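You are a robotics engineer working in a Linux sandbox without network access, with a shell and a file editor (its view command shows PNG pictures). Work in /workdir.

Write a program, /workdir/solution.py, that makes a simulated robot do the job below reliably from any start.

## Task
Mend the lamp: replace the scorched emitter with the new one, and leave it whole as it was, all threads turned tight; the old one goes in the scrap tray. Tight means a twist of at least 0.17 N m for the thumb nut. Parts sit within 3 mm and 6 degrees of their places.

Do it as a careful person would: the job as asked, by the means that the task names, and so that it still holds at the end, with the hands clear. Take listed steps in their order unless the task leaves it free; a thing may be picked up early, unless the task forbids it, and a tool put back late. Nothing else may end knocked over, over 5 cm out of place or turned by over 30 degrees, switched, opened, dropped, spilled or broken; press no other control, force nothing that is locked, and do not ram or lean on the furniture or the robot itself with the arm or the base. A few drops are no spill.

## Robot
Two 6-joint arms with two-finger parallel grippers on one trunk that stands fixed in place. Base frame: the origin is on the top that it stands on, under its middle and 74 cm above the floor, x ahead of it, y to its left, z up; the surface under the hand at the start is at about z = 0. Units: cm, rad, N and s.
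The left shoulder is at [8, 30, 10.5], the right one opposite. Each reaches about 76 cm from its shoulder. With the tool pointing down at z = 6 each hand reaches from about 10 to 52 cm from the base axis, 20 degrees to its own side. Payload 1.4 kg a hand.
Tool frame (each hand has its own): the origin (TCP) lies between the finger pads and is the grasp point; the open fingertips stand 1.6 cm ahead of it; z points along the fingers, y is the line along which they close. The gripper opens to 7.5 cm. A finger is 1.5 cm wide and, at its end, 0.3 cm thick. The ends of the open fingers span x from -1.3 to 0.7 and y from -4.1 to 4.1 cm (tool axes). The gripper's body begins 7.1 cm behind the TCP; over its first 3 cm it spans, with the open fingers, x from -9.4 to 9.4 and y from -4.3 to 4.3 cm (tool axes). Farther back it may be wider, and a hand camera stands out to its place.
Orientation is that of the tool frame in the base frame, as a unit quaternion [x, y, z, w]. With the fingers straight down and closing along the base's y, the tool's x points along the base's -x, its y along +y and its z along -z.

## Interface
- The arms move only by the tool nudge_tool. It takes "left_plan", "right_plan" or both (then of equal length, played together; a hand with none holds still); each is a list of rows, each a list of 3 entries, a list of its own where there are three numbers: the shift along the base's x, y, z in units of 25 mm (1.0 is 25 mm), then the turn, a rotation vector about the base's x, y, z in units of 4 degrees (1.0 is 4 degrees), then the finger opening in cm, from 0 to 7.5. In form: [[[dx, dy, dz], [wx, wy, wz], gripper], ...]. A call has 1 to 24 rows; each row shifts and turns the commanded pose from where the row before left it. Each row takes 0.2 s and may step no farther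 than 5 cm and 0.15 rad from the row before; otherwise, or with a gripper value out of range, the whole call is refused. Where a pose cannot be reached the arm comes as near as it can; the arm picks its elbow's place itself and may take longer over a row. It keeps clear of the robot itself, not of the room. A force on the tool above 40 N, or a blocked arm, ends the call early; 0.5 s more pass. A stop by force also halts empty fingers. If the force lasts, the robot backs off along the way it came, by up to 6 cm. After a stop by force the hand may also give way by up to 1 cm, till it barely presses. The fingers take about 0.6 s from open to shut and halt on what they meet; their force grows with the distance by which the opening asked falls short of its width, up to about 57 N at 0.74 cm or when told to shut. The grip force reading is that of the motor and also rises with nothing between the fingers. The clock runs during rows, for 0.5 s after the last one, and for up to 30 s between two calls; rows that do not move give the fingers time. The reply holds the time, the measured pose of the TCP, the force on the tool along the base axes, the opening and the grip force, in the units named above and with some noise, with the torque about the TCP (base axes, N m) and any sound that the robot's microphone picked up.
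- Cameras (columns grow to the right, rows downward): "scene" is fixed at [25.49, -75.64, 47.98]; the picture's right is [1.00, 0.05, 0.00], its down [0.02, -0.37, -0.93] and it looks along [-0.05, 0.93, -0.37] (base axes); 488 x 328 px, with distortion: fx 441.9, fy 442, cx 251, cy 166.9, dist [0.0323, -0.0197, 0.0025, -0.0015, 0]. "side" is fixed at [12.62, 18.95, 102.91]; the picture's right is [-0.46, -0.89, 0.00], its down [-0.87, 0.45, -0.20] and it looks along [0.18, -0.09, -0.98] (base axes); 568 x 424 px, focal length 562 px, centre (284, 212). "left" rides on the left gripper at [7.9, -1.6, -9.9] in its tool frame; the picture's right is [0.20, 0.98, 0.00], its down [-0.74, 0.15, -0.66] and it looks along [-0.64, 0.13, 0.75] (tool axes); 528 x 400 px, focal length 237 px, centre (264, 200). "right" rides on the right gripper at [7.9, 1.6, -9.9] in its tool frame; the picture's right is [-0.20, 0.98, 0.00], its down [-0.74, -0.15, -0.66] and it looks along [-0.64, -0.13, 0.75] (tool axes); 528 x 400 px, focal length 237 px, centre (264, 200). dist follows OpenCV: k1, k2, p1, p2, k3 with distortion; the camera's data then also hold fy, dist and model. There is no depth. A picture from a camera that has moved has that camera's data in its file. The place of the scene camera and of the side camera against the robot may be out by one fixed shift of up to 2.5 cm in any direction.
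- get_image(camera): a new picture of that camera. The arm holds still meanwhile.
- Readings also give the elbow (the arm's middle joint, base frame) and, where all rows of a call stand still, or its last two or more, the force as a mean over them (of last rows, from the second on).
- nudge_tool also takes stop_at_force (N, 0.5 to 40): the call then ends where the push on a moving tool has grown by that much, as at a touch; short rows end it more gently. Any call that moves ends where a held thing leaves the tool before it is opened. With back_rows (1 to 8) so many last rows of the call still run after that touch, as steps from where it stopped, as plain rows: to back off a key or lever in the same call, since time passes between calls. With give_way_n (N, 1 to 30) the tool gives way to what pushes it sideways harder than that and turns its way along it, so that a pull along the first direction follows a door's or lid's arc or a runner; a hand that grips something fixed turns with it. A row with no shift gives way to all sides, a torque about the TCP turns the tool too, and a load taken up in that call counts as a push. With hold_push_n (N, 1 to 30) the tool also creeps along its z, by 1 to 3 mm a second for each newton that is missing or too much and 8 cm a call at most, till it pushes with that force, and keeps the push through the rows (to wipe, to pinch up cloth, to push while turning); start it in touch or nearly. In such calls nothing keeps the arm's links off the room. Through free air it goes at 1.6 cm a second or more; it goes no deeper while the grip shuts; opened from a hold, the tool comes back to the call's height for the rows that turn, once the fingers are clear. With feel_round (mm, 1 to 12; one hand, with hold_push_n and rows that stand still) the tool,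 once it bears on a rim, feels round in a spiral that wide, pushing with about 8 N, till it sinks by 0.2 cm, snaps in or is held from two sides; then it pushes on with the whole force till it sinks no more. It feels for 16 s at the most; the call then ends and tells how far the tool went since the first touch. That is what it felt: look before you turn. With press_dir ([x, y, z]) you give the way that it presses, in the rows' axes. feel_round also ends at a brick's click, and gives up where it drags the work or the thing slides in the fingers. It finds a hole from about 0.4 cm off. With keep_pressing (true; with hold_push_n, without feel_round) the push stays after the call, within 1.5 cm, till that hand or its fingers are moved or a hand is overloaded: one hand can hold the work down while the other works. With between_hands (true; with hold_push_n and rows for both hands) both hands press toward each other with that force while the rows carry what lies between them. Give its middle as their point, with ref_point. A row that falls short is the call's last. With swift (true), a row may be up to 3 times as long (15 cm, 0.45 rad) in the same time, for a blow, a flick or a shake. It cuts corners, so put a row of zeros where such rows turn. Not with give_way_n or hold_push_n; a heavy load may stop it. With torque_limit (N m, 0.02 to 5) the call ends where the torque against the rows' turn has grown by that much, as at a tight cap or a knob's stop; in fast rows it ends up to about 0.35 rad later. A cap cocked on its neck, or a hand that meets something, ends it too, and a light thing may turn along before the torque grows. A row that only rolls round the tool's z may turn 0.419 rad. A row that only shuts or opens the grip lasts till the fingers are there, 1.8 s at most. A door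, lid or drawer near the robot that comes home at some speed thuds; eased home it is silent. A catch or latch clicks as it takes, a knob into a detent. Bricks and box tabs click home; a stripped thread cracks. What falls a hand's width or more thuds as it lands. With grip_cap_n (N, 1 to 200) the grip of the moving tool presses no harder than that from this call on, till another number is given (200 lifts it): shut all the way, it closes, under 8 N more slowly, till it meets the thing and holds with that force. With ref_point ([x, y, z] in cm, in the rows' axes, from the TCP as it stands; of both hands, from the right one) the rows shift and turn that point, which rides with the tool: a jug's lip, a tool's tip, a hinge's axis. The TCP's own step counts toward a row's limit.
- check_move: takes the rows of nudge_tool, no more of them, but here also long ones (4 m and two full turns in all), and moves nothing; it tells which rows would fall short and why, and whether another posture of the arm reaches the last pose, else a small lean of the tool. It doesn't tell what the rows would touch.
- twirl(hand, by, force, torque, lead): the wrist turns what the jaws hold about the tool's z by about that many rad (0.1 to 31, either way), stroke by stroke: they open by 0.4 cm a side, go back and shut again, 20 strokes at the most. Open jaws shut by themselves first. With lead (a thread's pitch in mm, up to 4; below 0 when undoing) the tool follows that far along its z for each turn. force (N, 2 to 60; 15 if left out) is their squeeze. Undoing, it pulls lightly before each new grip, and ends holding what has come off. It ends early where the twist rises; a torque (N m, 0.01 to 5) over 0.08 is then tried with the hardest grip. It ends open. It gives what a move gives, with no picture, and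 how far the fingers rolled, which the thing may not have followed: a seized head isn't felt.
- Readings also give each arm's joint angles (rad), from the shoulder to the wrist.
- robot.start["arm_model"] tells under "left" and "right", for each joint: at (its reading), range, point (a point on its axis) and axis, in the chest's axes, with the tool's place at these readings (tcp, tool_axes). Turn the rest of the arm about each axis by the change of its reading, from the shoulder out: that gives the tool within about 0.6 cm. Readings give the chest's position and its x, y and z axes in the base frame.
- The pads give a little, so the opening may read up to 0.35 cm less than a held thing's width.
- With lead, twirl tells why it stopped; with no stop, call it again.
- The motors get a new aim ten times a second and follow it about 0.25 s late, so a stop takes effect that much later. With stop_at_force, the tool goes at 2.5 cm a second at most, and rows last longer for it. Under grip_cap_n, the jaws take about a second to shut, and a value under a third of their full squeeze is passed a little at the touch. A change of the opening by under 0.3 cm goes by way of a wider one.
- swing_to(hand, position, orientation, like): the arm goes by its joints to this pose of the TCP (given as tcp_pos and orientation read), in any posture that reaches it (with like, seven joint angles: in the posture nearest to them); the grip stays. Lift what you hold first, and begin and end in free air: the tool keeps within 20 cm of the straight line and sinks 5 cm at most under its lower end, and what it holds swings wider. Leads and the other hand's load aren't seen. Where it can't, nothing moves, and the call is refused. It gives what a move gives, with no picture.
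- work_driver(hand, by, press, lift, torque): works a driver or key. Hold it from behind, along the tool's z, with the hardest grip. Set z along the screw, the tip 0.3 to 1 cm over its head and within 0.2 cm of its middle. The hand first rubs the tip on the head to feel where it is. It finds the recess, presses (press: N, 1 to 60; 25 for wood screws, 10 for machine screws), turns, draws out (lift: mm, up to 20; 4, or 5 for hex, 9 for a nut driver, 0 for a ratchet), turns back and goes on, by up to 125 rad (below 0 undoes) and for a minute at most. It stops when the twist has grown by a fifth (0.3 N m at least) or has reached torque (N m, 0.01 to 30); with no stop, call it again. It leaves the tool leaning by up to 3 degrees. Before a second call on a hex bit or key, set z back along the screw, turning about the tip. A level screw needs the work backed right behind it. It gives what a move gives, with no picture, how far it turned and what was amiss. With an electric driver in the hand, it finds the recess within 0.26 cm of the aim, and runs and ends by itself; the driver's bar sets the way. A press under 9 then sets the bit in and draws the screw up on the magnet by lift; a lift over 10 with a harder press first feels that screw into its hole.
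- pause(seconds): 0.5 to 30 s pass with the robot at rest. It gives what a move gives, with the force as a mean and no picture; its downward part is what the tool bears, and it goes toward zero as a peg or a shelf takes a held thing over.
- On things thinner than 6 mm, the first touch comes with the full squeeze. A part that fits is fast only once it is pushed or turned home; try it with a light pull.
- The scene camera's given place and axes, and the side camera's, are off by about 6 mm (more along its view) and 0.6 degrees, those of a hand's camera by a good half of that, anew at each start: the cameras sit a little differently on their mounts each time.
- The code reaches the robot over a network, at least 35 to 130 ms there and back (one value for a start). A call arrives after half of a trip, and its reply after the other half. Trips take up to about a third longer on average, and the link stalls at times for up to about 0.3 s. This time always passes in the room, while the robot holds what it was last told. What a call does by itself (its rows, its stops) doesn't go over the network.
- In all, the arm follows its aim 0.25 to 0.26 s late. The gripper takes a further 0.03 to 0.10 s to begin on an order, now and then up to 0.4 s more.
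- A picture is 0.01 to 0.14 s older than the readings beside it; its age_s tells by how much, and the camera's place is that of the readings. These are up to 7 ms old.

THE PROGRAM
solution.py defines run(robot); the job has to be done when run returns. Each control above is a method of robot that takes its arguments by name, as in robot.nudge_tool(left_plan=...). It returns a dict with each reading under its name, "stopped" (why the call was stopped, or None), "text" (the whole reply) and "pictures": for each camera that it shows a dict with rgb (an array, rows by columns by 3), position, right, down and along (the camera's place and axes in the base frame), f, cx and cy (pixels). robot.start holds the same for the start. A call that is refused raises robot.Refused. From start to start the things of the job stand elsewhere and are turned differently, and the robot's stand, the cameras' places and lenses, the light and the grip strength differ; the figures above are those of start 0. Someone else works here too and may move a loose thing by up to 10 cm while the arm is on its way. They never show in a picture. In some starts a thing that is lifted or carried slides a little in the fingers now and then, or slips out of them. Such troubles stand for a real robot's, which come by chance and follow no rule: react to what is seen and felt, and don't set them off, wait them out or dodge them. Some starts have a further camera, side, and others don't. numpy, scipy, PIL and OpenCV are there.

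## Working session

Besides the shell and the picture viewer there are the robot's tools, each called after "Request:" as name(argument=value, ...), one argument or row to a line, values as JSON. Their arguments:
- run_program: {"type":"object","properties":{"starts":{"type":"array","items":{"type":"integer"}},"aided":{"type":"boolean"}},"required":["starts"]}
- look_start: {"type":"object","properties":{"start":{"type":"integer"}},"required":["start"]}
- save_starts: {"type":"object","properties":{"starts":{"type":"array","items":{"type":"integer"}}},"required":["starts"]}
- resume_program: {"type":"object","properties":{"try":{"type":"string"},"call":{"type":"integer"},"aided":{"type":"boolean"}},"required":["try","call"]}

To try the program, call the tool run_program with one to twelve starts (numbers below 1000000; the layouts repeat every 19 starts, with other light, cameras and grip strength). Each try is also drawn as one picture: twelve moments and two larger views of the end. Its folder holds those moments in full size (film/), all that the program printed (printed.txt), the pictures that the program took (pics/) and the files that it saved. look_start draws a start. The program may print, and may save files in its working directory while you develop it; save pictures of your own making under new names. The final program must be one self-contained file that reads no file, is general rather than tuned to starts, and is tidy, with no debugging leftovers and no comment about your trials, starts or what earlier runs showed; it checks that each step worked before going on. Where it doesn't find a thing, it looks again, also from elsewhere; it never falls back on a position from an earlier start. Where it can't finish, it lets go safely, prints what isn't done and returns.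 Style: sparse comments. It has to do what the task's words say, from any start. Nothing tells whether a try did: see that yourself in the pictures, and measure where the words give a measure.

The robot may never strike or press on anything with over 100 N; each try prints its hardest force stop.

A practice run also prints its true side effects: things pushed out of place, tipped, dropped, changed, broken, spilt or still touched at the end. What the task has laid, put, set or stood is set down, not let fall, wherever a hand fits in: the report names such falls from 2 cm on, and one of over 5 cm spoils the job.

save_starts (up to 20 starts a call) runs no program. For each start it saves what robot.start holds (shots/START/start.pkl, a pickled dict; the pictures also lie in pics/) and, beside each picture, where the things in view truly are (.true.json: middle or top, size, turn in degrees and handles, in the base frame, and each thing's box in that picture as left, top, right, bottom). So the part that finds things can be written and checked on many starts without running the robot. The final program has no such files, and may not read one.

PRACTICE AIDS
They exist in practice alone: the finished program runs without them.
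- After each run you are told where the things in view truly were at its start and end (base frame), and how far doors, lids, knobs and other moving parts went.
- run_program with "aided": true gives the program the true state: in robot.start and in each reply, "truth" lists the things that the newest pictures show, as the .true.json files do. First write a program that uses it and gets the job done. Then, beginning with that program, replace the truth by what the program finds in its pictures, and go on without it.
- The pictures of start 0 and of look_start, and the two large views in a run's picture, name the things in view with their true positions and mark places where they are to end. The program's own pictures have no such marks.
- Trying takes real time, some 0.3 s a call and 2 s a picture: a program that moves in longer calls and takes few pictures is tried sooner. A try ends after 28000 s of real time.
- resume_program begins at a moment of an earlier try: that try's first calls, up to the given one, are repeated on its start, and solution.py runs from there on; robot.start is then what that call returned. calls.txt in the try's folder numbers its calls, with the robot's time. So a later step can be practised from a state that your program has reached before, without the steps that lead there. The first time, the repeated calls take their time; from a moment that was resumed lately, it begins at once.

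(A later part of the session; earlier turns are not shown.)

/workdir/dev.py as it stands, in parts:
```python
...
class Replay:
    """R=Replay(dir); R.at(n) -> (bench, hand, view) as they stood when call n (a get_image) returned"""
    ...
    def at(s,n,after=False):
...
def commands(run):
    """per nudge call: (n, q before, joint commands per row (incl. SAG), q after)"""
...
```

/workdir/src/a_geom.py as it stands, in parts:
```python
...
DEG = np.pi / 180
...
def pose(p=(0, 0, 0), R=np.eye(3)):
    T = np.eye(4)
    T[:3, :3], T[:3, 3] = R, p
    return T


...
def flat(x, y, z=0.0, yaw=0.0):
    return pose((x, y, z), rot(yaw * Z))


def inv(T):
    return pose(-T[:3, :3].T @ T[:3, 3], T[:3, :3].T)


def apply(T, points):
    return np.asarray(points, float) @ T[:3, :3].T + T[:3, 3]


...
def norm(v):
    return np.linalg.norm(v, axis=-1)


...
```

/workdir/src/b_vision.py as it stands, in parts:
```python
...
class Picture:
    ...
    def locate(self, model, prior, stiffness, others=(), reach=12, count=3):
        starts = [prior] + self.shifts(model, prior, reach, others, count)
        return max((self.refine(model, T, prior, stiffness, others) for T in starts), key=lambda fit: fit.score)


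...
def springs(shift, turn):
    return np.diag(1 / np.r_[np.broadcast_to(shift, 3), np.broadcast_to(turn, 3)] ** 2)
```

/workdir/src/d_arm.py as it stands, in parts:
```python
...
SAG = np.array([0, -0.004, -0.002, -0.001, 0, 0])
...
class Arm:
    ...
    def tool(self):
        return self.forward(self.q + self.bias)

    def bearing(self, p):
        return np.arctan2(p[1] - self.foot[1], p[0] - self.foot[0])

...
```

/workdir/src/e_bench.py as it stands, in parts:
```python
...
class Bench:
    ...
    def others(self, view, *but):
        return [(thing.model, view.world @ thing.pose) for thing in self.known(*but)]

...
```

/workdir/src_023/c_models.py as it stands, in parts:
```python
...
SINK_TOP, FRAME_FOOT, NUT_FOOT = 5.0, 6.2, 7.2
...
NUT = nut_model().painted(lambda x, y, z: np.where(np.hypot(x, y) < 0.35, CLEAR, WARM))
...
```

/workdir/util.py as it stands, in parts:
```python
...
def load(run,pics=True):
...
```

```bash
cd /workdir && cat src/c_view.py src/e_bench.py logw.py dev.py; cat y11.py; cat ev.sh servo.py
```

```text
# ---------------------------------------------------------------- finding things in a hand camera's picture

def colour_masks(rgb):
    r, g, b = np.log(cv2.GaussianBlur(rgb, (0, 0), 1.0) + 6).transpose(2, 0, 1)
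    u, v, light = r - g, b - g, np.exp(g)
    teal = (u < -0.2) & (abs(v) < 0.3) & (light > 45)
    table_u, table_v = (np.median(np.r_[c[teal], usual]) for c, usual in ((u, -0.45), (v, 0.0)))
    table = (u < min(-0.17, table_u / 2)) & (abs(v - table_v) < 0.17) & (light > 40)
    red = (u > 0.45) & (v > -0.35 * u)
    warm = (u - v > 0.3) & (v < -0.15) & (u > -0.2) & ~red
    grey = ~table & ~red & ~warm & (light > 45)
    return np.array([table, ~table, red, warm, grey, grey & (light > 90), ~table & ~red & (light < 110)])


class View(Picture):
    """A hand camera's picture, taken at the joint readings q. world is the base's pose in the camera's frame."""

    def __init__(self, data, mount, gap, q, tool):
        super().__init__(data)
        self.q, self.world = q, mount @ inv(tool)
        mask_gripper(self, mount, gap)
        self.blind[[0, -1]] = self.blind[:, [0, -1]] = 1
        self.colours = colour_masks(self.rgb) & (self.blind == 0)
        for gradient in self.rough:
            gradient[self.blind > 0] = 0

    def likeness(self, model, T, others=()):
        """The share of the model's open specks that have their colour, and the share of its near side that is open."""
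        specks = model.specks[~model.hides(inv(T)[:3, 3], model.specks[:, :3])]
        points = apply(T, specks[:, :3])
        keep = self.open_to_view(points, others)
        return self.colours[(specks[keep, 3].astype(int),) + self.pixels(points[keep])].sum() / max(keep.sum(), 1), keep.mean()

    def rate(self, model, places, edges=True):
        ratings = []
        for part in np.array_split(places, 1 + len(places) // 2000):
            rows, specks = model.shown(part)
            at = self.pixels(specks[..., :3] @ part[:, :3, :3].transpose(0, 2, 1) + part[:, None, :3, 3])
            rating = self.colours[(specks[..., 3].astype(int),) + at].mean(axis=1) + 0.6 * self.blind[at].mean(axis=1)
            ratings.append(rating + self.scores(rows, part) if edges else rating)
        return np.concatenate(ratings)

    def climb(self, model, middles, free, count=192):
        """From many guesses at the pose of the model's middle in the base frame to its few best poses in the camera's."""
        def placed(guesses):
            return (self.world @ guesses @ pose(-model.middle)).astype(np.float32)
        middles = middles[np.argsort(-self.rate(model, placed(middles), edges=False))[:40 * count]]
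        # Neighbours of a better guess come later, so that several places stay in the running.
        crowd, ranks = {}, []
        for i, cell in enumerate(np.c_[middles[:, :3, 3] / model.radius, middles[:, 2, 2]].round()):
            crowd[tuple(cell)] = crowd.get(tuple(cell), 0) + 1
            ranks.append((i + 50) * crowd[tuple(cell)])
        middles = middles[np.argsort(ranks)[:count]]
        spread = np.r_[[0.25 + 0.05 * model.radius] * 3, [0.16] * 3] * free
        for _ in range(8):
            n = len(middles)
            nudges = RANDOM.normal(size=(n, 8 + 12 * count // n, 6)) * spread
            nudges[:, 0] = 0
            turns = Rotation.from_rotvec(nudges[..., 3:].reshape(-1, 3)).as_matrix().reshape(n, -1, 3, 3)
            young = poses(middles[:, None, :3, 3] + nudges[..., :3], turns @ middles[:, None, :3, :3])
            ratings = self.rate(model, placed(young)).reshape(n, -1)
            middles = young.reshape(n, -1, 4, 4)[np.arange(n), ratings.argmax(axis=1)]
            middles, spread = middles[np.argsort(-ratings.max(axis=1))[:max(8, int(0.6 * n))]], 0.75 * spread
        return [pose(T[:3, 3], Rotation.from_matrix(T[:3, :3]).as_matrix()) for T in placed(middles)]


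def lying(model, ground, ups, turns=24):
    """Poses of the model's middle for all these points of the ground, upward axes and turns."""
    guesses = []
    for up in ups:
        tipped = Rotation.align_vectors([Z, X], [up, np.roll(up, 1)])[0].as_matrix()
        turned = np.array([rot(2 * np.pi * k / turns * Z) @ tipped for k in range(turns)])
        guesses.append(poses(ground[:, None] + ((model.middle - model.outline) @ up).max() * Z, turned))
    return np.concatenate(guesses)


# ---------------------------------------------------------------- what is known of the bench

MAP_CORNER, MAP_SHAPE = np.array([-15, -90]), (100, 180)
CELLS = grid(*(MAP_CORNER[i] + np.arange(MAP_SHAPE[i]) for i in (0, 1)))
TRUNK_RADIUS = 6.0
LEVEL, LOOSE = np.array([1, 1, 0.3, 0, 0, 1]), np.ones(6)


class Thing:
    def __init__(self, name, model, ups=(Z,)):
        self.name, self.model, self.ups = name, model, ups
        self.pose = self.grip = None
        self.lost, self.mounted = True, False
        self.mirages = []

    def middle(self):
        return apply(self.pose, self.model.middle)

    def span(self):
        heights = apply(self.pose, self.model.outline)[:, 2]
        return heights.min(), heights.max()


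def level_springs(T):
    to_base = np.kron(np.eye(2), T[:3, :3])
    return to_base.T @ springs((0.5, 0.5, 0.25), (0.005, 0.005, 0.2)) @ to_base


class Bench:
    """The things of the job, and a map of where the table is bare."""

    def __init__(self):
        self.lamp, self.tray, self.frame = Thing('lamp', BODY), Thing('scrap tray', TRAY), Thing('window frame', FRAME, (Z, X))
        self.old = Thing('scorched emitter', OLD_EMITTER, (Z, -Z, X, Y))
        self.new = Thing('new emitter', NEW_EMITTER, (Z, -Z, X, Y))
        self.nuts = [Thing('thumb nut', NUT, (Z, -Z, X)) for _ in range(2)]
        self.things = [self.lamp, self.tray, self.frame, self.old, self.new] + self.nuts
        self.seen, self.bare = np.zeros(MAP_SHAPE, bool), np.zeros(MAP_SHAPE, bool)
        self.chart()

    def known(self, *but):
        return [thing for thing in self.things if not thing.lost and thing not in but]

    def others(self, view, *but):
        return [(thing.model, view.world @ thing.pose) for thing in self.known(*but)]

    def chart(self, *views):
        """Whatever is neither bare table nor a known thing is taken to stand the taller the wider it is."""
        for view in views:
            points = apply(view.world, CELLS)
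            inside = (points[:, 2] > 1) & (abs(view.project(points) - view.centre) < view.size / 2 - 3).all(axis=1)
            table = cv2.erode(view.colours[TABLE].astype(np.uint8), np.ones((3, 3), np.uint8))
            self.seen |= inside.reshape(MAP_SHAPE)
            self.bare |= (inside & (table[view.pixels(points)] > 0) & (norm(points) < 65)).reshape(MAP_SHAPE)
        explained = self.bare.ravel().copy()
        for thing in self.known():
            explained |= self.distance(CELLS + thing.span()[0] * Z, [thing]) < 2.5
        self.depth = cv2.distanceTransform((~explained).reshape(MAP_SHAPE).astype(np.uint8), cv2.DIST_L2, 5).clip(0, 50)
        self.heights = np.where(self.depth > 0, 4 + 2 * (self.depth - 1) * self.seen, 0)
        self.heights[norm(CELLS).reshape(MAP_SHAPE) < TRUNK_RADIUS] = 100

    @staticmethod
    def cells(points):
        return tuple(np.clip(points[:, :2] - MAP_CORNER + 0.5, 0, np.array(MAP_SHAPE) - 1).astype(int).T)

    @staticmethod
    def distance(points, things):
        least = np.full(len(points), 99.0)
        for thing in things:
            local = apply(inv(thing.pose), points)
            near = norm(local - thing.model.middle) < thing.model.radius + 10
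            for solid in thing.model.solids:
                least[near] = np.minimum(least[near], solid.distance(local[near]))
        return least

    def clearance(self, points, *but):
        return np.minimum(points[:, 2] - self.heights[self.cells(points)], self.distance(points, self.known(*but)))

    def ground(self, points, *but):
        """The height of the level face under each point."""
        height = np.zeros(len(points))
        for thing in self.known(*but):
            for solid in thing.model.solids:
                top = apply(thing.pose, solid.points)[:, 2].max()
                over = solid.distance(apply(inv(thing.pose), points * (1, 1, 0) + (top - 0.2) * Z)) < 0
                height = np.where(over & (points[:, 2] > top), np.maximum(height, top), height)
        return height

    def resting(self, thing, T):
        """The pose near T in which the thing lies flat on what is under it, if there is one."""
        model = thing.model
        if model is NUT and abs(T[2, 2]) < 0.9:
            T = T @ flat(0, 0, 0, np.arctan2(T[2, 1], T[2, 0]))
        up = max(np.vstack([T[:3, :3].T, -T[:3, :3].T]), key=lambda axis: axis[2])
        middle = apply(T, model.middle)
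        T = pose(middle, rot(swing(up, Z)) @ T[:3, :3]) @ pose(-model.middle)
        drop = apply(T, model.outline)[:, 2].min() - self.ground(middle[None], thing)[0]
        return raised(T, -drop) if angle_between(up, Z) < 0.02 + 0.2 / model.radius and -1.5 < drop < 0.9 else None

    def judge(self, thing, view, fit, others):
        """The fit's score if edges and colours both bear it out."""
        likeness, shown = view.likeness(thing.model, fit.T, others)
        good = fit.support > 0.36 and likeness > 0.55 and fit.support + likeness > 1.12 and shown > 0.35
        LOG('judge', thing.name, good, round(fit.support, 2), round(likeness, 2), round(shown, 2), round(fit.score), (inv(view.world) @ fit.T)[:3, 3], round(tilt_of(inv(view.world) @ fit.T) / DEG))
        return fit.score + 60 * likeness if good else None

    @staticmethod
    def amid_table(thing, view, T, others):
        """Whether bare table shows round the thing, as it doesn't round a printed one."""
        ring = [rot(k * np.pi / 12 * Z) @ X * (thing.model.radius + 1.2) for k in range(24)]
        points = apply(view.world, apply(T, thing.model.middle) * (1, 1, 0) + ring)
        points = points[view.open_to_view(points, others + [(thing.model, view.world @ T)])]
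        return view.colours[TABLE][view.pixels(points)].sum() >= 0.5 * len(points) - 2

    def adopt(self, thing, view, fits):
        """Takes the best of these fits for the thing's pose and returns it."""
        others = self.others(view, thing)
        judged = [(self.judge(thing, view, fit, others), fit) for fit in fits]
        for score, fit in sorted((pair for pair in judged if pair[0] is not None), key=lambda pair: -pair[0]):
            if thing.pose is not None:
                spin = yaw_of(inv(fit.T) @ view.world @ thing.pose)
                fit.T = fit.T @ flat(0, 0, 0, spin if thing.model is NUT else np.pi * round(spin / np.pi))
            T = inv(view.world) @ fit.T
            rest = self.resting(thing, T)
            if rest is not None:
                fit = view.refine(thing.model, view.world @ pose(apply(T, thing.model.middle) - apply(rest, thing.model.middle)) @ rest,
                                  view.world @ rest, level_springs(rest), others)
                T = inv(view.world) @ fit.T
                rest = self.resting(thing, T)
            middle = apply(T, thing.model.middle)
            doubted = fit.support < 0.6 and any(norm(middle - place) < 1.5 for place in thing.mirages)
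            alone = thing is self.tray or self.distance(middle[None], self.known(thing))[0] > -0.3 * (thing.model is NUT)
            if not doubted and alone and middle[2] > -1 and self.amid_table(thing, view, T, others):
                thing.pose, thing.lost = T if rest is None else rest, False
                return fit
        return None

    def track(self, thing, view, twins=False):
        """Finds the thing near its last pose; with twins also in the poses that have much the same outline."""
        model, others = thing.model, self.others(view, thing)
        fits = [view.locate(model, view.world @ thing.pose, springs(0.3, 0.12 / model.radius), others, 20)]
        if twins and model not in (FRAME, TRAY):
            waist = model.solids[-1].points.mean(axis=0)
            for turn in ([np.pi * X] if model is NUT else [np.pi / 2 * Z, np.pi * X, np.pi * unit(X + Y)]):
                T = fits[0].T @ pose(waist, rot(turn)) @ pose(-waist)
                fits.append(view.refine(model, T, T, springs(0.3, 0.05), others))
        return self.adopt(thing, view, fits)

    def spot(self, thing, view, askew=False):
        """Searches the whole picture for the thing lying flat, or askew near other things."""
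        model, others = thing.model, self.others(view, thing)
        spacing = 0.3 + 0.1 * model.radius
        ground = grid(np.arange(0, 56, spacing), np.arange(-66, 66, spacing))
        ground = ground[self.depth[self.cells(ground)] < model.radius + 1.5]
        if askew:
            ground = ground[self.distance(ground, self.known(thing)) < model.radius]
        ground[:, 2] = self.ground(ground + 20 * Z, thing)
        colour = view.colours[np.bincount(model.specks[:, 3].astype(int)).argmax()]
        apart = cv2.distanceTransform((~colour).astype(np.uint8), cv2.DIST_L2, 3)

        def plausible(middles):
            points = apply(view.world, middles)
            near = apart[view.pixels(points)] * points[:, 2] < 0.6 * model.radius * view.f
            near[near] = view.open_to_view(points[near], others)
            return near
        if askew:
            middles = ground[RANDOM.integers(len(ground), size=300000)] + RANDOM.uniform(0.3, 1 + model.radius, (300000, 1)) * Z
            middles = middles[plausible(middles)]
            middles = np.repeat(middles, 1 + min(20, 100000 // (1 + len(middles))), axis=0)
            guesses = poses(middles, Rotation.random(len(middles) + 1, RANDOM).as_matrix()[1:])
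        else:
            guesses = lying(model, ground[plausible(ground + 2 * model.middle)], [Z] if thing.grip is None else thing.ups)
        if not len(guesses):
            return None
        places = view.climb(model, guesses, LOOSE if askew else LEVEL, 400 if askew else 200)
        return self.adopt(thing, view, [view.refine(model, T, T, springs(0.3, 0.1) if askew else
                                                    level_springs(inv(view.world) @ T), others) for T in places])

class Logged:
    n=0;t=0
    def __init__(s,r):
        s._r=r;s.start=r.start;s.Refused=r.Refused;s.f=open('log.pkl','wb');s._w('start',{},r.start)
    def _w(s,n,k,o):
        import pickle
        o=dict(o);o['pictures']={c:{**p,'rgb':cv2.imencode('.png',p['rgb'])[1].tobytes()} for c,p in o.get('pictures',{}).items()}
        o['state']=_state()
        pickle.dump((n,k,o),s.f);s.f.flush()
    def __getattr__(s,n):
        def f(**k):
            o=getattr(s._r,n)(**k);s._w(n,k,o);Logged.n+=1;Logged.t=o.get('time_s',Logged.t)
            if n!='get_image' and extra(o)[1:]: LOG('SAYS',extra(o)[1:])
            if Logged.t>LIMIT: raise SystemError('too long')
            return o
        return f
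_out=[];_hands=[];LIMIT=2500
def _state():
    if not _hands: return None
    b=_hands[0].bench
    return dict(things=[(t.pose,t.grip,t.lost) for t in b.things],hands={h.name:(h.mount,h.usual_bias,h.bias,b.things.index(h.held) if h.held else None,h.opening) for h in _hands},bare=np.packbits(b.bare),seen=np.packbits(b.seen))
def P(*x):
    if not _out: _out.append(open('out.txt','w'));np.set_printoptions(precision=2,suppress=True,linewidth=200,legacy='1.25')
    print(*x,file=_out[0],flush=True)
def LOG(*x): P(Logged.n,round(Logged.t),*x)
def extra(o): return [l for l in o['text'].split('\n') if not l.startswith(('left_','right_','chest','head pan','stops so','left joints','right joints'))]
_init=Hand.__init__
def _init2(s,*a):
    _init(s,*a);_hands.append(s)
Hand.__init__=_init2
_run=run
def run(robot):
    import traceback,time
    try: _run(Logged(robot))
    except Exception: P(traceback.format_exc());print('FAILED',traceback.format_exc()[-150:])
    P('cpu',time.process_time())
import glob,os
def LOG(*x):
    if VERB[0]: print(*x)
VERB=[0]
from util import *
for _f in sorted(glob.glob('/workdir/src/*.py')): exec(compile(open(_f).read(),_f,'exec'))
def overlay(pic,items,sc=3,crop=None,pad=15,label=''):
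    im=cv2.resize(np.clip(pic.rgb,0,255).astype(np.uint8)[...,::-1],None,fx=sc,fy=sc,interpolation=cv2.INTER_CUBIC);U=[]
    cols=[(0,0,255),(0,255,0),(255,0,255),(0,255,255),(255,255,0)]
    for i,(m,T,*oth) in enumerate(items):
        rows,keep=pic.visible(m,T,*oth);uv=pic.project(apply(T,rows[keep,:3]));U.append(uv)
        for u in uv: cv2.circle(im,tuple(np.round(((u+0.5)*sc-0.5)*16).astype(int)),14,cols[i%5],-1,cv2.LINE_AA,4)
    if crop is not None:
        U=np.vstack(U) if U else np.zeros((0,2))
        if len(crop)==2:
            c=(U.min(0)+U.max(0))/2 if len(U) else pic.size/2
            a=np.clip(c-np.array(crop)/2,0,pic.size-np.array(crop)).astype(int);crop=[*a,*(a+crop)]
        im=im[int(crop[1]*sc):int(crop[1]*sc)+int((crop[3]-crop[1])*sc),int(crop[0]*sc):int(crop[0]*sc)+int((crop[2]-crop[0])*sc)].copy()
    cv2.putText(im,label,(3,14),0,0.5,(0,255,255),1)
    return im
def sheet(ims,cols,name='/workdir/pics/o.png'):
    ims=list(ims)
    while len(ims)%cols: ims.append(ims[0]*0)
    cv2.imwrite(name,np.vstack([np.hstack(ims[i:i+cols]) for i in range(0,len(ims),cols)]))
def tool_of(o,h): return pose(o[h+'_tcp_pos'],Rotation.from_quat(o[h+'_orientation']).as_matrix())
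def bundle(build,par,sig,views,blurs=(2,1.5,1,1,.7,.7,.5,.5,.5)):
    """views: dicts with pic,T,prior,K,arg,others"""
    names=list(par);x=np.array([par[n] for n in names],float);x0=x.copy();S=np.diag([1/sig.get(n,sig['*'])**2 for n in names])
    for blur in blurs:
        A=S.copy();b=-S@(x-x0);keepv=[];cache={}
        for v in views:
            for pic,arg,oth in v['s']:
                if arg not in cache: cache[arg]=[build(dict(zip(names,x+d)),arg) for d in np.vstack([0*x,1e-3*np.eye(len(x))])]
            f=refine([(p,cache[a][0],o) for p,a,o in v['s']],v['T'],v['prior'],v['K'],(blur,));T=v['T']=f.T;v['fit']=f
            if f.support<v.get('min',0.1): continue
            acc=[]
            for pic,arg,oth in v['s']:
                ms=cache[arg];rows,keep=pic.visible(ms[0],T,oth);rows=rows[keep]
                if len(rows)<8: continue
                uv,n=pic.normals(rows,T);where,merit=pic.crossings(uv,n,np.ceil(2+2*blur))
                bel=merit*np.exp(-.5*(where/blur)**2);sh=bel/(bel.sum(1,keepdims=True)+.15)*rows[:,6:]/blur**2
                eye=inv(T)[:3,3]
                acc.append((sh.sum(1,keepdims=True),(sh*where).sum(1),pic.jacobian(rows,T,n),np.array([((pic.project(apply(T,m.samples(eye)[keep,:3]))-uv)*n).sum(1)/1e-3 for m in ms[1:]]).T))
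            w,r,J,G=[np.concatenate(z) for z in zip(*acc)]
            H=np.linalg.inv(J.T@(J*w)+v['K']);C=G.T@(J*w)
            A+=G.T@(G*w)-C@H@C.T;b+=G.T@r-C@H@(J.T@r-v['K']@twist_of(inv(v['prior'])@T));keepv.append((v,H@C.T))
        d=np.linalg.solve(A,b);x+=d
        for v,M in keepv: v['T']=v['T']@step(-M@d)
    sd=np.sqrt(np.diag(np.linalg.inv(A)))
    print(' '.join(f'{n}={a:.3f}({s:.3f})' for n,a,s in zip(names,x,sd)))
    return dict(zip(names,x))
def nominal(h):
    s=1 if h=='left' else -1
    return pose((7.9,-1.65*s,-10.0),Rotation.from_matrix(np.array([[.2*s,.98,0],[-.74,.152*s,-.657],[-.642,.132*s,.754]]).T).as_matrix())
if os.path.exists('/workdir/pics/o.png'): os.remove('/workdir/pics/o.png')
class Fake:
    def __init__(s,start): s.start=start
def views(run,hands=None):
    L=load(run);st=L[0][2];A={};out=[];last=st
    for i,(n,k,o) in enumerate(L):
        if n=='get_image':
            h=k['camera']
            if h not in('left','right') or (hands and h not in hands): continue
            if h not in A:
                a=A[h]=Arm(Fake(st),h);a.mount=find_mount([(Picture(st['pictures'][h]),a.gap)],a.mount,a.side).T
            a=A[h];a.read(last);out.append((i,a,lambda d=o['pictures'][h],a=a,g=a.gap,q=a.q:View(d,a.mount,g,q,a.forward(q+a.bias))))
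        elif 'left_joint angles' in o: last=o
    return out
class Replay:
    """R=Replay(dir); R.at(n) -> (bench, hand, view) as they stood when call n (a get_image) returned"""
    def __init__(s,run):
        s.L=load(glob.glob(f'/workdir/runs/{run}*')[0],pics=False);st=s.L[0][2]
        for p in st['pictures'].values(): p['rgb']=s.dec(p)
        s.bench=Bench();s.hands={};s.st=st;s.shots=[i for i,(n,k,o) in enumerate(s.L) if n=='get_image']
    def dec(s,p): return cv2.imdecode(np.frombuffer(p['rgb'],np.uint8),1)
    def at(s,n,after=False):
        _,k,o=s.L[n];name=k['camera'];b=s.bench
        if name not in s.hands:
            sf=Hand.study_fingers;Hand.study_fingers=lambda *a:0;s.hands[name]=Hand(Fake(s.st),name,b);Hand.study_fingers=sf
        h=s.hands[name];S=s.L[min(n+after,len(s.L)-1)][2]['state']
        h.read(next(x[2] for x in s.L[n::-1] if name+'_joint angles' in x[2]))
        for t,(t.pose,t.grip,t.lost) in zip(b.things,S['things']): t.mirages=[]
        h.mount,h.usual_bias,bias,held,h.opening=S['hands'][name];h.held=None if held is None else b.things[held];h.bias=bias if after else h.usual_bias
        for a in('bare','seen'): setattr(b,a,np.unpackbits(S[a])[:len(CELLS)].reshape(MAP_SHAPE).astype(bool))
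        b.chart();d=dict(o['pictures'][name]);d['rgb']=s.dec(d);s.data=d
        if h.held: h.held.pose=h.tool()@inv(h.held.grip)
        return b,h,View(d,h.mount,h.gap,h.q,h.tool())
def commands(run):
    """per nudge call: (n, q before, joint commands per row (incl. SAG), q after)"""
    L=load(glob.glob(f'/workdir/runs/{run}*')[0],pics=False);st=L[0][2]
    for p in st['pictures'].values(): p['rgb']=cv2.imdecode(np.frombuffer(p['rgb'],np.uint8),1)
    name=[k['camera'] for n,k,o in L if n=='get_image'][-1];a=Arm(Fake(st),name);T=a.sent.copy();qc=a.q;out=[]
    for i,(n,k,o) in enumerate(L):
        q0=a.q
        if n=='swing_to': T=pose(k['position'],Rotation.from_quat(k['orientation']).as_matrix());a.read(o)
        if n=='nudge_tool' and name+'_plan' in k:
            C=[]
            for d,w,g in k[name+'_plan']:
                T=pose(T[:3,3]+2.5*np.array(d),rot(np.array(w)*4*DEG)@T[:3,:3]);s=a.solve(T,qc);qc=qc if s is None else s;C.append(qc)
            a.read(o);out.append((i,q0,np.array(C),a.q))
    return a,out
def chartpic(b,sc=5):
    im=np.zeros(MAP_SHAPE+(3,),np.uint8);im[...,2]=np.clip(b.heights*10,0,255);im[b.bare]=(90,90,0);im[~b.seen]=(120,0,60)
    im[(b.distance(CELLS+.3*Z,b.known())<0).reshape(MAP_SHAPE)]=(0,255,255)
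    im=cv2.resize(im[::-1,::-1],None,fx=sc,fy=sc,interpolation=0)
    for x in range(0,80,10): cv2.putText(im,str(x),(0,sc*(84-x)+4),0,.4,(255,255,255))
    for y in range(-80,90,20): cv2.putText(im,str(y),(sc*(89-y)-8,10),0,.4,(255,255,255))
    return im
from dev import *
import sys
f=lambda x,k=100:' '.join('%4d'%round(v*k) for v in x)
for run in sys.argv[1:]:
    R=Replay(run);a,C=commands(run);C={c[0]:c for c in C};print(run);prev=None
    for l in open(f'runs/{run}/out.txt'):
        w=l.split()
        if len(w)>3 and w[2]=='pull' and prev: print('   pull',w[3])
        if len(w)>3 and w[2]=='miss':
            n=int(w[0]);S=R.L[n+1][2]['state'];held=R.L[n][2]['state']['hands'][a.name][3]
            if held<5: continue
            T,g,_=S['things'][held];L=S['things'][0][0]
            st=min((apply(L,(0,y,7.81)) for y in(-3.4,3.4)),key=lambda p:norm(p-T[:3,3]))
            q=np.array(R.L[n-1][2][a.name+'_joint angles'])[JOINTS]
            T=a.forward(q+S['hands'][a.name][2])@inv(g)
            F=flat(*st,a.bearing(st));m=inv(F)@T;k=inv(F)@a.forward(q+S['hands'][a.name][1])@inv(prev[4] if prev and prev[0]==n-2 else g)
            k2=inv(F)@a.forward(q+S['hands'][a.name][1])@inv(g)
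            c=C.get(n-1)
            if c and len(c[2])==5 and prev and prev[0]==n-2:
                want=c[2][-1]-SAG-c[1]
                if abs(want[1])>0.012 and abs(np.delete(want,1)).max()<0.002:
                    print(n,f(prev[1]),'->',f(m[:3,3]),'|kin d',f(k[:3,3]-prev[2]),'|dq',f(q-prev[3],1000),'|tilt',f(m[:2,2]/DEG,1),'| j6 %.1f'%q[5])
            prev=(n,m[:3,3],k2[:3,3],q,g)
#!/bin/bash
for d in runs/$1*; do echo "== $d"; awk '$3=="STEP"{printf "[%s %s %s %s] ",$1,$4,$6,$7} $3=="TROUBLE"||$3=="FOUND"||$3=="SAYS"{printf "\n   %s\n",substr($0,1,120)} /Error/{print}' $d/out.txt | grep -v '^$' | uniq -f2 | head -${2:-24}; done
import sys,glob,re
for run in sys.argv[1:]:
  for d in sorted(glob.glob(f'runs/{run}*')):
    print('\n==',d[5:],end='')
    for l in open(d+'/out.txt'):
        w=l.split()
        if len(w)<3: continue
        v=[float(x) for x in re.findall(r'-?\d+\.\d*',l)]
        if w[2]=='held': print('\n'+w[0],'held',*v,end=' : ')
        if w[2]=='miss': print('(%d %d %d)'%tuple(round(100*x) for x in v[:3]),end='')
        if w[2]=='pull' and v[0]>0.45: print(' OFF ',end='')
        if w[2]=='seated': print(' seated',*v[:3],end='')
        if w[2]=='TROUBLE': print(' '.join(w[2:]),end='')
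```

```bash
cd /workdir && python3 y11.py 025_start108 025_start116 025_start117 024_start111 023_start106; python3 servo.py 025_start117 | cut -c1-900
```

```text
025_start108
241   -2    4   38 ->    2  -11   14 |kin d   -2  -14  -32 |dq    2   12    0    0   -4    0 |tilt   -1    2 | j6 1.6
251    2    1   33 ->    2  -15   19 |kin d    0  -11  -21 |dq    0   10   -2    2   -6    0 |tilt    1    1 | j6 1.6
265    1   -6   26 ->    1   -6   14 |kin d   -6   -6  -17 |dq    1    7   -1    3   -1    0 |tilt    1    0 | j6 1.6
267    1   -6   14 ->    2   -7   15 |kin d    0   -4    0 |dq    2    0    0    0    1    0 |tilt    0    0 | j6 1.6
269    2   -7   15 ->    2   -6   14 |kin d    6   -1    5 |dq    0    0   -2    0   -1    0 |tilt    0    0 | j6 1.6
271    2   -6   14 ->    3   -7   14 |kin d    0    6    2 |dq   -2    3   -4    4    0    0 |tilt    1    0 | j6 1.6
273    3   -7   14 ->    4   -7   15 |kin d    0   -6   -3 |dq    2    2   -1    1    0    0 |tilt    1    0 | j6 1.6
291    1   -5   30 ->    1   -8   15 |kin d    2   -5  -16 |dq    0    7   -1    0   -3    0 |tilt    1    1 | j6 1.6
309    2   -6   30 ->    1   -8   15 |kin d   -4   -1  -19 |dq   -1    9   -2    3   -2    0 |tilt    1    0 | j6 1.6
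317    0   -4   28 ->    0   -9   16 |kin d   -1    2  -20 |dq   -2    9   -2    2   -2    0 |tilt    1    1 | j6 1.6
327   -6   -1   33 ->    3  -10   13 |kin d    4   -5  -19 |dq    0    9   -2    0   -3    0 |tilt    0    0 | j6 1.6
348   -4    2   40 ->    1  -11   10 |kin d    4   -7  -27 |dq    0   12   -2    0   -4    0 |tilt   -1    1 | j6 1.6
371    1    4   37 ->    1   -8   12 |kin d    1   -2  -27 |dq   -1   12   -2    1   -3    0 |tilt    0    1 | j6 1.7
   pull 1.36
386    0   -5   25 ->    3  -15   14 |kin d    4    3   -8 |dq   -2    5   -2    0   -2   -1 |tilt   -1    2 | j6 1.7
402    1   -3   41 ->    4  -18   19 |kin d    6   -5  -23 |dq    0   14   -6    3   -3    0 |tilt    0    1 | j6 1.7
418    5   -1   39 ->    5  -20   19 |kin d   -4   -4  -24 |dq   -2   11   -2    2   -5   -5 |tilt   -1    2 | j6 1.7
447   -1    3   26 ->   -1   -5    6 |kin d   -1   -7  -19 |dq    1    9   -2    2   -2    0 |tilt    0    1 | j6 1.5
   pull 0.05
512    3    5   29 ->    3   -9    8 |kin d   -1   -4  -21 |dq   -1    9   -2    2   -4    0 |tilt   -1    2 | j6 1.5
524    1    2   38 ->    3  -16   13 |kin d   -4  -12  -28 |dq    0   10    0    1   -6    0 |tilt    0    2 | j6 1.5
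538   -1   -5   30 ->    2  -10   14 |kin d   -7   -4  -26 |dq    0    9    0    2   -2    1 |tilt    1    0 | j6 1.5
546   -1   -1   32 ->    1  -12   12 |kin d    2   -7  -21 |dq    0    9   -2    1   -4    0 |tilt    0    1 | j6 1.5
556   -3    4   32 ->    3  -15   14 |kin d    0  -13  -21 |dq    1    9   -2    2   -5    1 |tilt    0    1 | j6 1.5
562    4    0   44 ->    4  -18   15 |kin d   -8  -18  -25 |dq    0   10   -1    4   -9    0 |tilt    0    2 | j6 1.5
574    1   -5   30 ->    0  -13   17 |kin d   -1   -4  -21 |dq    0    7    0    0   -2    0 |tilt    1    0 | j6 1.6
586   -4    3   33 ->    4  -12   11 |kin d    4  -12  -21 |dq    2    9   -2    0   -3    0 |tilt   -1    2 | j6 1.6
615    0    3   35 ->    3  -11   11 |kin d    3   -7  -26 |dq    0   11   -2    0   -4   -2 |tilt    0    2 | j6 1.5
625    3   -4   22 ->    2   -8   13 |kin d    2   -3   -9 |dq    0    5   -2    1   -2    0 |tilt    0    1 | j6 1.6
635   -3    4   41 ->    1   -3    9 |kin d    1  -17  -30 |dq    3   12   -2    1   -4    0 |tilt    1    0 | j6 1.6
   pull 1.23
646   -1    4   42 ->    2   -4    4 |kin d    4   -7  -30 |dq    0   12   -2    0   -4    0 |tilt   -1    1 | j6 1.6
   pull 1.19
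686    3   -5   29 ->    4   -8    8 |kin d   -1    1  -20 |dq   -2    7    0    0   -3    0 |tilt   -1    2 | j6 1.6
722    1   -8   32 ->    3  -15   18 |kin d   -1  -10  -15 |dq    2    7   -2    2   -2    0 |tilt    0    1 | j6 1.6
775    2    0   37 ->   -1   -3   -1 |kin d   -7  -10  -30 |dq    0   12   -2    4   -5    0 |tilt    1    1 | j6 0.6
   pull 0.08
025_start116
251   -1   -1   45 ->   -4   -2   -2 |kin d   -4   11  -55 |dq    2   16    0    0   -2    0 |tilt    1    1 | j6 -1.5
   pull 0.08
371    1   -5   25 ->   -5   -4   -4 |kin d   -2    6  -27 |dq    2   11   -2    2    0    0 |tilt    0    2 | j6 -1.7
   pull 0.09
025_start117
233   -2    4   38 ->   -4   -4    2 |kin d   -2   -4  -40 |dq    0   12    0    0    2    0 |tilt    1    1 | j6 -1.5
   pull 0.0
300    0    1   43 ->   -4   -7    2 |kin d   -9   -1  -49 |dq    0   17    0    2    0    0 |tilt    1    1 | j6 -1.5
   pull 1.15
313   -2    5   37 ->   -7   -5   -1 |kin d   -9   -1  -41 |dq    0   14    0    2    0    0 |tilt    0    2 | j6 -1.8
   pull 1.1
343    4    0   30 ->   -8   -1   -4 |kin d   -6   -1  -32 |dq    0   11    0    1    0    1 |tilt    0    1 | j6 -1.6
   pull 0.16
024_start111
287    0    0   33 ->    2   -4    0 |kin d   -3    4  -41 |dq    0   12    0    0   -2   -1 |tilt    0    2 | j6 -1.8
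   pull 0.01
414    2    2   23 ->   -1    3    1 |kin d    2    2  -24 |dq   -2   13   -6    4   -4    0 |tilt    1    2 | j6 -1.6
   pull 0.09
   pull 0.06
023_start106
275    1    0   32 ->    2   -5    6 |kin d   -5   -1  -36 |dq    0   14    0    0    0   -3 |tilt   -1    1 | j6 1.6
   pull 0.07
368    3    2   32 ->    4   -6    9 |kin d   -2   -4  -27 |dq    0   10    0    0   -2    0 |tilt    0    1 | j6 1.5
   pull 0.06

== 025_start117 OFF  OFF 
170 held 0.01 -0.06 0.17 0.3 : (2 -3 399)(-8 -14 85)(-6 -12 83)(-1 -5 85)(2 -1 39)(2 -2 3) seated 0.02 0.0 0.04
195 held -0.01 0.04 0.25 0.5 : (-27 21 279)(5 14 237)(4 4 193)(0 2 191)(-1 -1 147)(-4 0 3) seated -0.06 -0.01 0.05
225 held 0.07 -0.08 0.3 1.2 : (9 3 112)(0 -9 37)(4 -2 38)(-1 6 2)
290 held 0.03 0.02 0.55 1.9 : (-2 -5 132)(-18 -9 44)(0 7 46)(-1 0 43)(8 2 2) OFF 
303 held -0.05 -0.05 0.51 4.0 : (1 -17 128)(-11 4 37)(-8 1 35)(-4 -4 37)(7 -3 -1) OFF 
316 held -0.07 -0.06 0.47 8.1 : 
331 held -0.2 0.09 0.27 1.4 : (-13 -10 134)(-6 9 49)(11 5 30)(1 6 27)(2 4 30)(-4 -7 -4) seated 0.03 0.09 -0.01
```

```bash
cd /workdir && cat > y12.py <<'E'
from dev import *
import sys
f=lambda x,k=100:' '.join('%4d'%round(v*k) for v in x)
for run in sys.argv[1:]:
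    R=Replay(run);print(run);acc={}
    for l in open(f'runs/{run}/out.txt'):
        w=l.split()
        if len(w)>3 and w[2]=='STEP': stp=' '.join(w[3:7])
        if len(w)>3 and w[2]=='nut' and ('screw' in stp or 'take' in stp):
            n=int(w[0]);b,h,v=R.at(n,True);L=b.lamp.pose
            if h.tool()[2,3]>10.5: continue
            st=min((apply(L,(0,y,NUT_FOOT+float(w[3]))) for y in(-3.4,3.4)),key=lambda p:norm(p-h.tool()[:3,3]))
            nut=min(b.nuts,key=lambda t:norm(t.pose[:3,3]-st))
            F=flat(*st,h.bearing(st))
            fit=v.locate(NUT,v.world@F,springs(0.3,0.04),b.others(v,nut))
            m=inv(v.world@F)@fit.T
            acc.setdefault(stp,[]).append(np.r_[m[:3,3],m[:2,2]/DEG/10,h.q[5]])
    for k,a in acc.items(): print('  ',k.ljust(22),len(a),f(np.median(a,0)),'| sd',f(np.std(a,0)))
E
python3 y12.py 025_start108 025_start116 025_start117 024_start111 023_start106 025_start100
```

```text
025_start108
   take off the first     12    0    3    5    0   -7 -158 | sd    0    1    1    2    2    0
   take off the second    12    0    1    3    0  -15 -159 | sd    1    2    2    2    2    0
   screw on the first     11   -4    1   -1   -3    8  151 | sd    1    2    2    4    2    0
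   screw on the second    11   -2   -5    4   -1   15  153 | sd    2    3    3    5    4    0
025_start116
   take off the first     12    1    1    0   -2  -10  156 | sd    1    3    3    5    5    0
   take off the second    12   -4   -2   -4    1  -11  154 | sd    1    3    3    3    3    0
   screw on the first     10   -3   -4    0    0   16 -159 | sd    2    3    3    4    2    0
   screw on the second    10   -7    1  -10    2   15 -157 | sd    1    2    2    3    2    0
025_start117
   take off the first     12   -1    3    0   -4   -4  152 | sd    1    3    3    4    4    0
   take off the second    12   -3    1   -4    2   -9  150 | sd    1    3    4    5    3    0
   screw on the first     10   -3    0    1   -1    9 -162 | sd    1    2    2    3    2    1
   screw on the second    11   -6   -3   -2    0    5 -160 | sd    2    3    3    7    2    0
024_start111
   take off the first     13   -2    1   -3   -2  -12  148 | sd    2    3    4    5    3    0
   take off the second    18   -5    0   -6   -2  -15  146 | sd    2    2    3    3    3    0
   screw on the first     18    2   -5    0    6   17 -167 | sd    3    3    3    5    3    1
   screw on the second    23   -1    2   -5    8   19 -166 | sd    1    3    4    5    2    1
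023_start106
   take off the first     13   -1    7    4    0  -10 -153 | sd    1    5    6    3    6    1
   take off the second    12    0   -1   -5   -4  -15 -155 | sd    1    2    3    2    3    0
   screw on the first     14    0    0   -1   -8   10  154 | sd    3    9    9    4    3    0
   screw on the second    14    1   -3    1   -2   14  155 | sd    1    3    3    3    3    0
025_start100
   take off the first     12   -1    2   -2   -1  -11  148 | sd    1    2    2    6    3    0
   take off the second    12   -6   -2   -3    9   -6  146 | sd    2    2    3    6    4    0
```

```bash
cd /workdir && cat y6.py | head -20; python3 y6.py 025_start108 232 330 | cut -c1-170; python3 servo.py 025_start108 | cut -c1-700 | head -8
```

```text
from dev import *
import sys
a,C=commands(sys.argv[1]);np.set_printoptions(precision=0,linewidth=200)
f=lambda x:' '.join('%4d'%round(v*1000) for v in x)
for n,q0,c,q1 in C:
    if int(sys.argv[2])<=n<=int(sys.argv[3]):
        if len(c) in(3,5): print(n,len(c),'want',f(c[-1]-SAG-q0),'|kick',f(c[-2]-SAG-q0),'|got',f(q1-q0))
        else: print(n,len(c),'move',f(q1-q0),'|lag ',f(c[-1]-SAG-q1))
232 6 move    2  -17  -32   53    0    0 |lag    -2  -23  -19   19    0    0
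234 15 move  258 -175 -111  294   30 1458 |lag     5  -17   18  -17   10   13
236 7 move    0   14   24  -33   -2    1 |lag     4   16   18  -17  -13    4
238 3 want    0    0    0    0   -4    0 |kick    0    0    0    0  -24    0 |got   -3   -1    0    2    0   -1
240 5 want    0   22    0    0    0    0 |kick    0   44    0    0    0    0 |got    2   12    0    0   -4    0
242 3 want    0   -7  -26   27    0    0 |kick    0   -7  -26   27    0    0 |got    1    0  -17   16   -1    0
244 5 want   15   14  -13   18   31   16 |kick   26   36  -46   35   46   30 |got   18   16  -16   17   29   20
246 3 want    0    0    0    3    5    0 |kick    0    0    0   31   39    0 |got   -4    0    0    4    9    0
248 3 want    0    0    0    0   -6    0 |kick    0    0    0    0  -33    0 |got    0    0    0   -2   -5    0
250 5 want    0   21    0    0    0    0 |kick    0   42    0    0    0    0 |got    0   10   -2    2   -6    0
252 5 want    0  -17   11  -10    9    0 |kick    0  -38   42  -48   45    0 |got    2  -17   16  -16    7    0
254 3 want    4   -3   -4    4   10    4 |kick   27  -37  -31   33   50   29 |got    7   -2   -4    2   13    4
256 3 want    0    0    0    0    3    0 |kick    0    0    0    0   29    0 |got    2    0    0    0    1    0
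258 3 want    0    0    0    0    4    0 |kick    0    0    0    0   33    0 |got    0    0    0    0    0    0
260 3 want    0    0    0    0    4    0 |kick    0    0    0    0   37    0 |got    0    0    0    0    0    0
262 3 want    0    0    0    0    4    0 |kick    0    0    0    0   39    0 |got    0    0    0    0    0    0
264 5 want    0   18    0    0    0    0 |kick    0   39    0    0    0    0 |got    1    7   -1    3   -1    0
266 5 want    0   17    0    0    0    0 |kick    0   38    0    0    0    0 |got    2    0    0    0    1    0
268 5 want    0   17    0    0    0    0 |kick    0   38    0    0    0    0 |got    0    0   -2    0   -1    0
270 5 want    0   17    0    0    0    0 |kick    0   38    0    0    0    0 |got   -2    3   -4    4    0    0
272 5 want    0   17    0    0    0    0 |kick    0   38    0    0    0    0 |got    2    2   -1    1    0    0
274 3 want    0   -6  -25   27    0    0 |kick    0   -6  -25   27    0    0 |got   -2   -2   -6    9   -2    0
276 3 want    0    0    0    2    6    0 |kick    0    0    0   27   48    0 |got    2    0    0    4    5    0
278 3 want    0    0    0   -4    5    0 |kick    0    0    0  -28   45    0 |got    2    0    0  -14    7    2
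280 3 want    0    0    0   11    0    0 |kick    0    0    0   51    0    0 |got    0    0    0   10   -3   -2
282 3 want    0    0    0    0    6    0 |kick    0    0    0    0   46    0 |got    0    0    0   -2    1    0
284 3 want    0    0    0    0    5    0 |kick    0    0    0    0   48    0 |got    0    0    0    0    0    0
286 3 want    0    0    0    0    5    0 |kick    0    0    0    0   48    0 |got    0    0    0    0    0    0
288 3 want    0    0    0    0    5    0 |kick    0    0    0    0   48    0 |got   -2    0    0    0    2    0
290 5 want    0   19    0    0    0    0 |kick    0   40    0    0    0    0 |got    0    7   -1    0   -3    0
292 5 want    3  -23   17  -16    9    0 |kick   20  -44   34  -33   58    0 |got    2  -24   19  -20    5    0
294 3 want    0    0    0    0    3    0 |kick    0    0    0    0   44    0 |got    2    0    0    0    0    0
296 3 want    0    0    0    0    4    0 |kick    0    0    0    0   46    0 |got    1    0    0    0    0    0
298 3 want    0    0    0    0    3    0 |kick    0    0    0    0   44    0 |got   -1    0    0    1    0    0
300 3 want    0    0    0    0    3    0 |kick    0    0    0    0   44    0 |got   -2    0    0   -1    2    0
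302 3 want    0    0    0    0    3    0 |kick    0    0    0    0   44    0 |got    0    2    0    0    0    0
304 3 want    0    0    0    0    4    0 |kick    0    0    0    0   46    0 |got    2    0    0    0    0    0
306 3 want    0    0    0    0    3    0 |kick    0    0    0    0   45    0 |got    1   -2    0    0    0    0
308 5 want    0   19    0    0    0    0 |kick    0   40    0    0    0    0 |got   -1    9   -2    3   -2    0
310 3 want    0   -6  -25   26    0    0 |kick    0   -6  -25   26    0    0 |got   -2   -2   -7    9    0    0
312 3 want    0    0    0    0    4    0 |kick    0    0    0    0   46    0 |got    3    0    0   -2    3    0
314 3 want    0    0    0    0    9    0 |kick    0    0    0    0   61    0 |got    2    0    0   -2    6    0
316 5 want    0   19    0    0    0    0 |kick    0   39    0    0    0    0 |got   -2    9   -2    2   -2    0
318 5 want    5  -18   11  -10   13    5 |kick   27  -39   40  -41   28   31 |got    9  -20   11   -7   17    7
320 3 want    0    0    0   -2    2    0 |kick    0    0    0  -22   42    0 |got    4    0    0    0    9    0
322 3 want    0    0    0   -2   -6    0 |kick    0    0    0  -23  -34    0 |got   -2    0    0   -2   -7    0
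324 3 want    0    0    0   -2    0    0 |kick    0    0    0  -23    0    0 |got    0    0    0    0    0    0
326 5 want    0   20    0    0    0    0 |kick    0   41    0    0    0    0 |got    0    9   -2    0   -3    0
328 3 want    0   -6  -26   27    0    0 |kick    0   -6  -26   27    0    0 |got   -2    0   -5   12   -2    0
330 3 want    0    0    0   -2    5    0 |kick    0    0    0  -24   44    0 |got    2    0    0   -1    5    0

== 025_start108 OFF  OFF 
175 held -0.02 0.17 0.12 2.3 : (-10 18 403)(-8 10 61)(-11 10 78)(-9 -6 77)(-4 -7 77)(-4 -6 78)(-3 -7 77)(-1 0 79)(-4 2 17)(-2 -2 3) seated 0.02 0.03 0.06
206 held 0.01 -0.11 0.24 0.6 : (-16 18 271)(-17 3 182)(-10 -1 184)(-2 -5 184)(0 -1 184)(-5 2 136)(-6 3 7) seated -0.06 -0.0 0.01
233 held 0.13 -0.26 0.03 1.6 : (16 -6 131)(4 -6 36)(3 -4 38)(-5 10 14)(-15 5 55)(-12 6 38)(3 -11 30)(-1 -1 33)(-6 14 19)(-2 6 20)(-2 5 25)(-3 7 27)(-3 7 28)(-3 6 27)(-3 5 26)(-3 6 14)(-3 6 15)(-4 6 14)(-5 6 14)(-6 6 15)(-8 9 35)(7 12 32)(-27 -12 28)(-2 10 31)(-3 9 31)(-3 8 31)(-3 8 31)(-2 5 30)(-3 7 15)(-3 5 28)(-3 6 30)(-3 5 29)(-4 5 30)(-3 5 30)(-4 6 31)(-4 6 31)(-3 5 30)(-3 7 15)(-2 7 32)(-7 16 34)(-1 4 28)(-3 9 16)(4 6 33)(8 -9 31)(5 3 32)(5 3 33)(-6 9 13)(1 10 27)(5 4 28)(6 4 28)TROUBLE the thumb nut does not go onto its seat
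336 held 0.2 -0.4 0.02 5.8 : (23 0 118)(-3 -11 35)(5 5 39)(5 -2 38)(4 -1 40)(-4 11 10)(-5 9 32)TROUBLE the thumb nut slid in the fingers
352 held 0.23 -0.41 0.03 7.3 : 
365 held -0.13 -0.14 -0.05 1.5 : (7 -16 125)(-4 -1 37)(7 5 12) OFF 
```

```bash
cd /workdir && cat > y13.py <<'E'
from dev import *
import sys,pickle
out=[]
for run in sorted(os.path.basename(d) for d in glob.glob('runs/02[45]*')):
    a,C=commands(run);L=load('runs/'+run,pics=False)
    lastdir=np.zeros(6);lastt=np.zeros(6)
    for n,q0,c,q1 in C:
        t=L[n][2]['time_s']
        if len(c) in(3,5):
            kick=c[-2]-SAG-q0;held=c[0]-SAG-q0
            for j in range(6):
                if abs(held[j])<0.004 and abs(kick[j])>0.012 and abs(kick[j])<0.09 and abs(c[-1]-SAG-q0)[j]<0.016:
                    out.append((run,n,j,kick[j],(q1-q0)[j],lastdir[j],t-lastt[j],q0[5],len(c),(abs(kick)>0.012).sum(),t,q0[j]))
        m=abs(q1-q0)>0.0025;lastdir[m]=np.sign(q1-q0)[m];lastt[m]=t
pickle.dump(out,open('kicks.pkl','wb'))
E
python3 y13.py; cat > y14.py <<'E'
import pickle,numpy as np
D=pickle.load(open('kicks.pkl','rb'))
for j in (3,4):
  for run in sorted({d[0] for d in D}):
    for s in(-1,1):
        r=[d for d in D if d[0]==run and d[2]==j and np.sign(d[3])==s]
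        if len(r)<8: continue
        o=''
        for same in(1,-1):
            q=[(abs(d[3])-d[4]*s/0.38)*1000 for d in r if d[5]==s*same]
            o+=' | %s n%3d thr %4.0f sd %3.0f'%('same' if same>0 else 'rev ',len(q),np.median(q) if q else 0,np.std(q) if q else 0)
        print(j,run,s,o)
E
python3 y14.py
```

```text
3 024_start100 -1  | same n  1 thr   18 sd   0 | rev  n  7 thr   25 sd   4
3 024_start111 -1  | same n 13 thr   15 sd  10 | rev  n 17 thr    4 sd   9
3 024_start111 1  | same n 29 thr   24 sd   7 | rev  n 47 thr   25 sd  10
3 024_start112 -1  | same n 39 thr   48 sd  13 | rev  n 26 thr   33 sd  17
3 024_start112 1  | same n  9 thr    8 sd  13 | rev  n 35 thr   12 sd  13
3 024_start116 1  | same n  4 thr   13 sd   2 | rev  n  4 thr   12 sd   8
3 025_start100 1  | same n  8 thr   18 sd   6 | rev  n  6 thr   19 sd   5
3 025_start108 -1  | same n 17 thr   20 sd   6 | rev  n 25 thr   19 sd   8
3 025_start108 1  | same n 24 thr   29 sd   8 | rev  n 17 thr   21 sd   6
3 025_start116 -1  | same n 12 thr   18 sd   4 | rev  n  7 thr   20 sd  12
3 025_start116 1  | same n 14 thr   21 sd   8 | rev  n 11 thr   22 sd   7
3 025_start117 -1  | same n  7 thr   15 sd   4 | rev  n  1 thr   20 sd   0
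3 025_start117 1  | same n 11 thr   18 sd   5 | rev  n 18 thr   20 sd   5
4 024_start100 -1  | same n  1 thr   17 sd   0 | rev  n  8 thr   22 sd   4
4 024_start111 -1  | same n 19 thr   17 sd   6 | rev  n 39 thr   14 sd   4
4 024_start111 1  | same n 10 thr   19 sd   7 | rev  n 20 thr   17 sd   5
4 024_start112 -1  | same n 18 thr   21 sd   4 | rev  n 27 thr   20 sd   4
4 024_start112 1  | same n 15 thr   25 sd   4 | rev  n 29 thr   21 sd   4
4 024_start116 -1  | same n  1 thr   28 sd   0 | rev  n  7 thr   20 sd   5
4 025_start100 -1  | same n  2 thr   23 sd   0 | rev  n  8 thr   22 sd   5
4 025_start108 -1  | same n  6 thr   17 sd   5 | rev  n 24 thr   14 sd   8
4 025_start108 1  | same n 80 thr   45 sd  14 | rev  n 30 thr   20 sd  12
4 025_start116 -1  | same n  3 thr   20 sd   5 | rev  n 12 thr   19 sd   4
4 025_start116 1  | same n 11 thr   23 sd   6 | rev  n 10 thr   20 sd   5
4 025_start117 -1  | same n  3 thr   14 sd   3 | rev  n 15 thr   13 sd   4
4 025_start117 1  | same n  7 thr   14 sd   4 | rev  n  6 thr   19 sd   4
```

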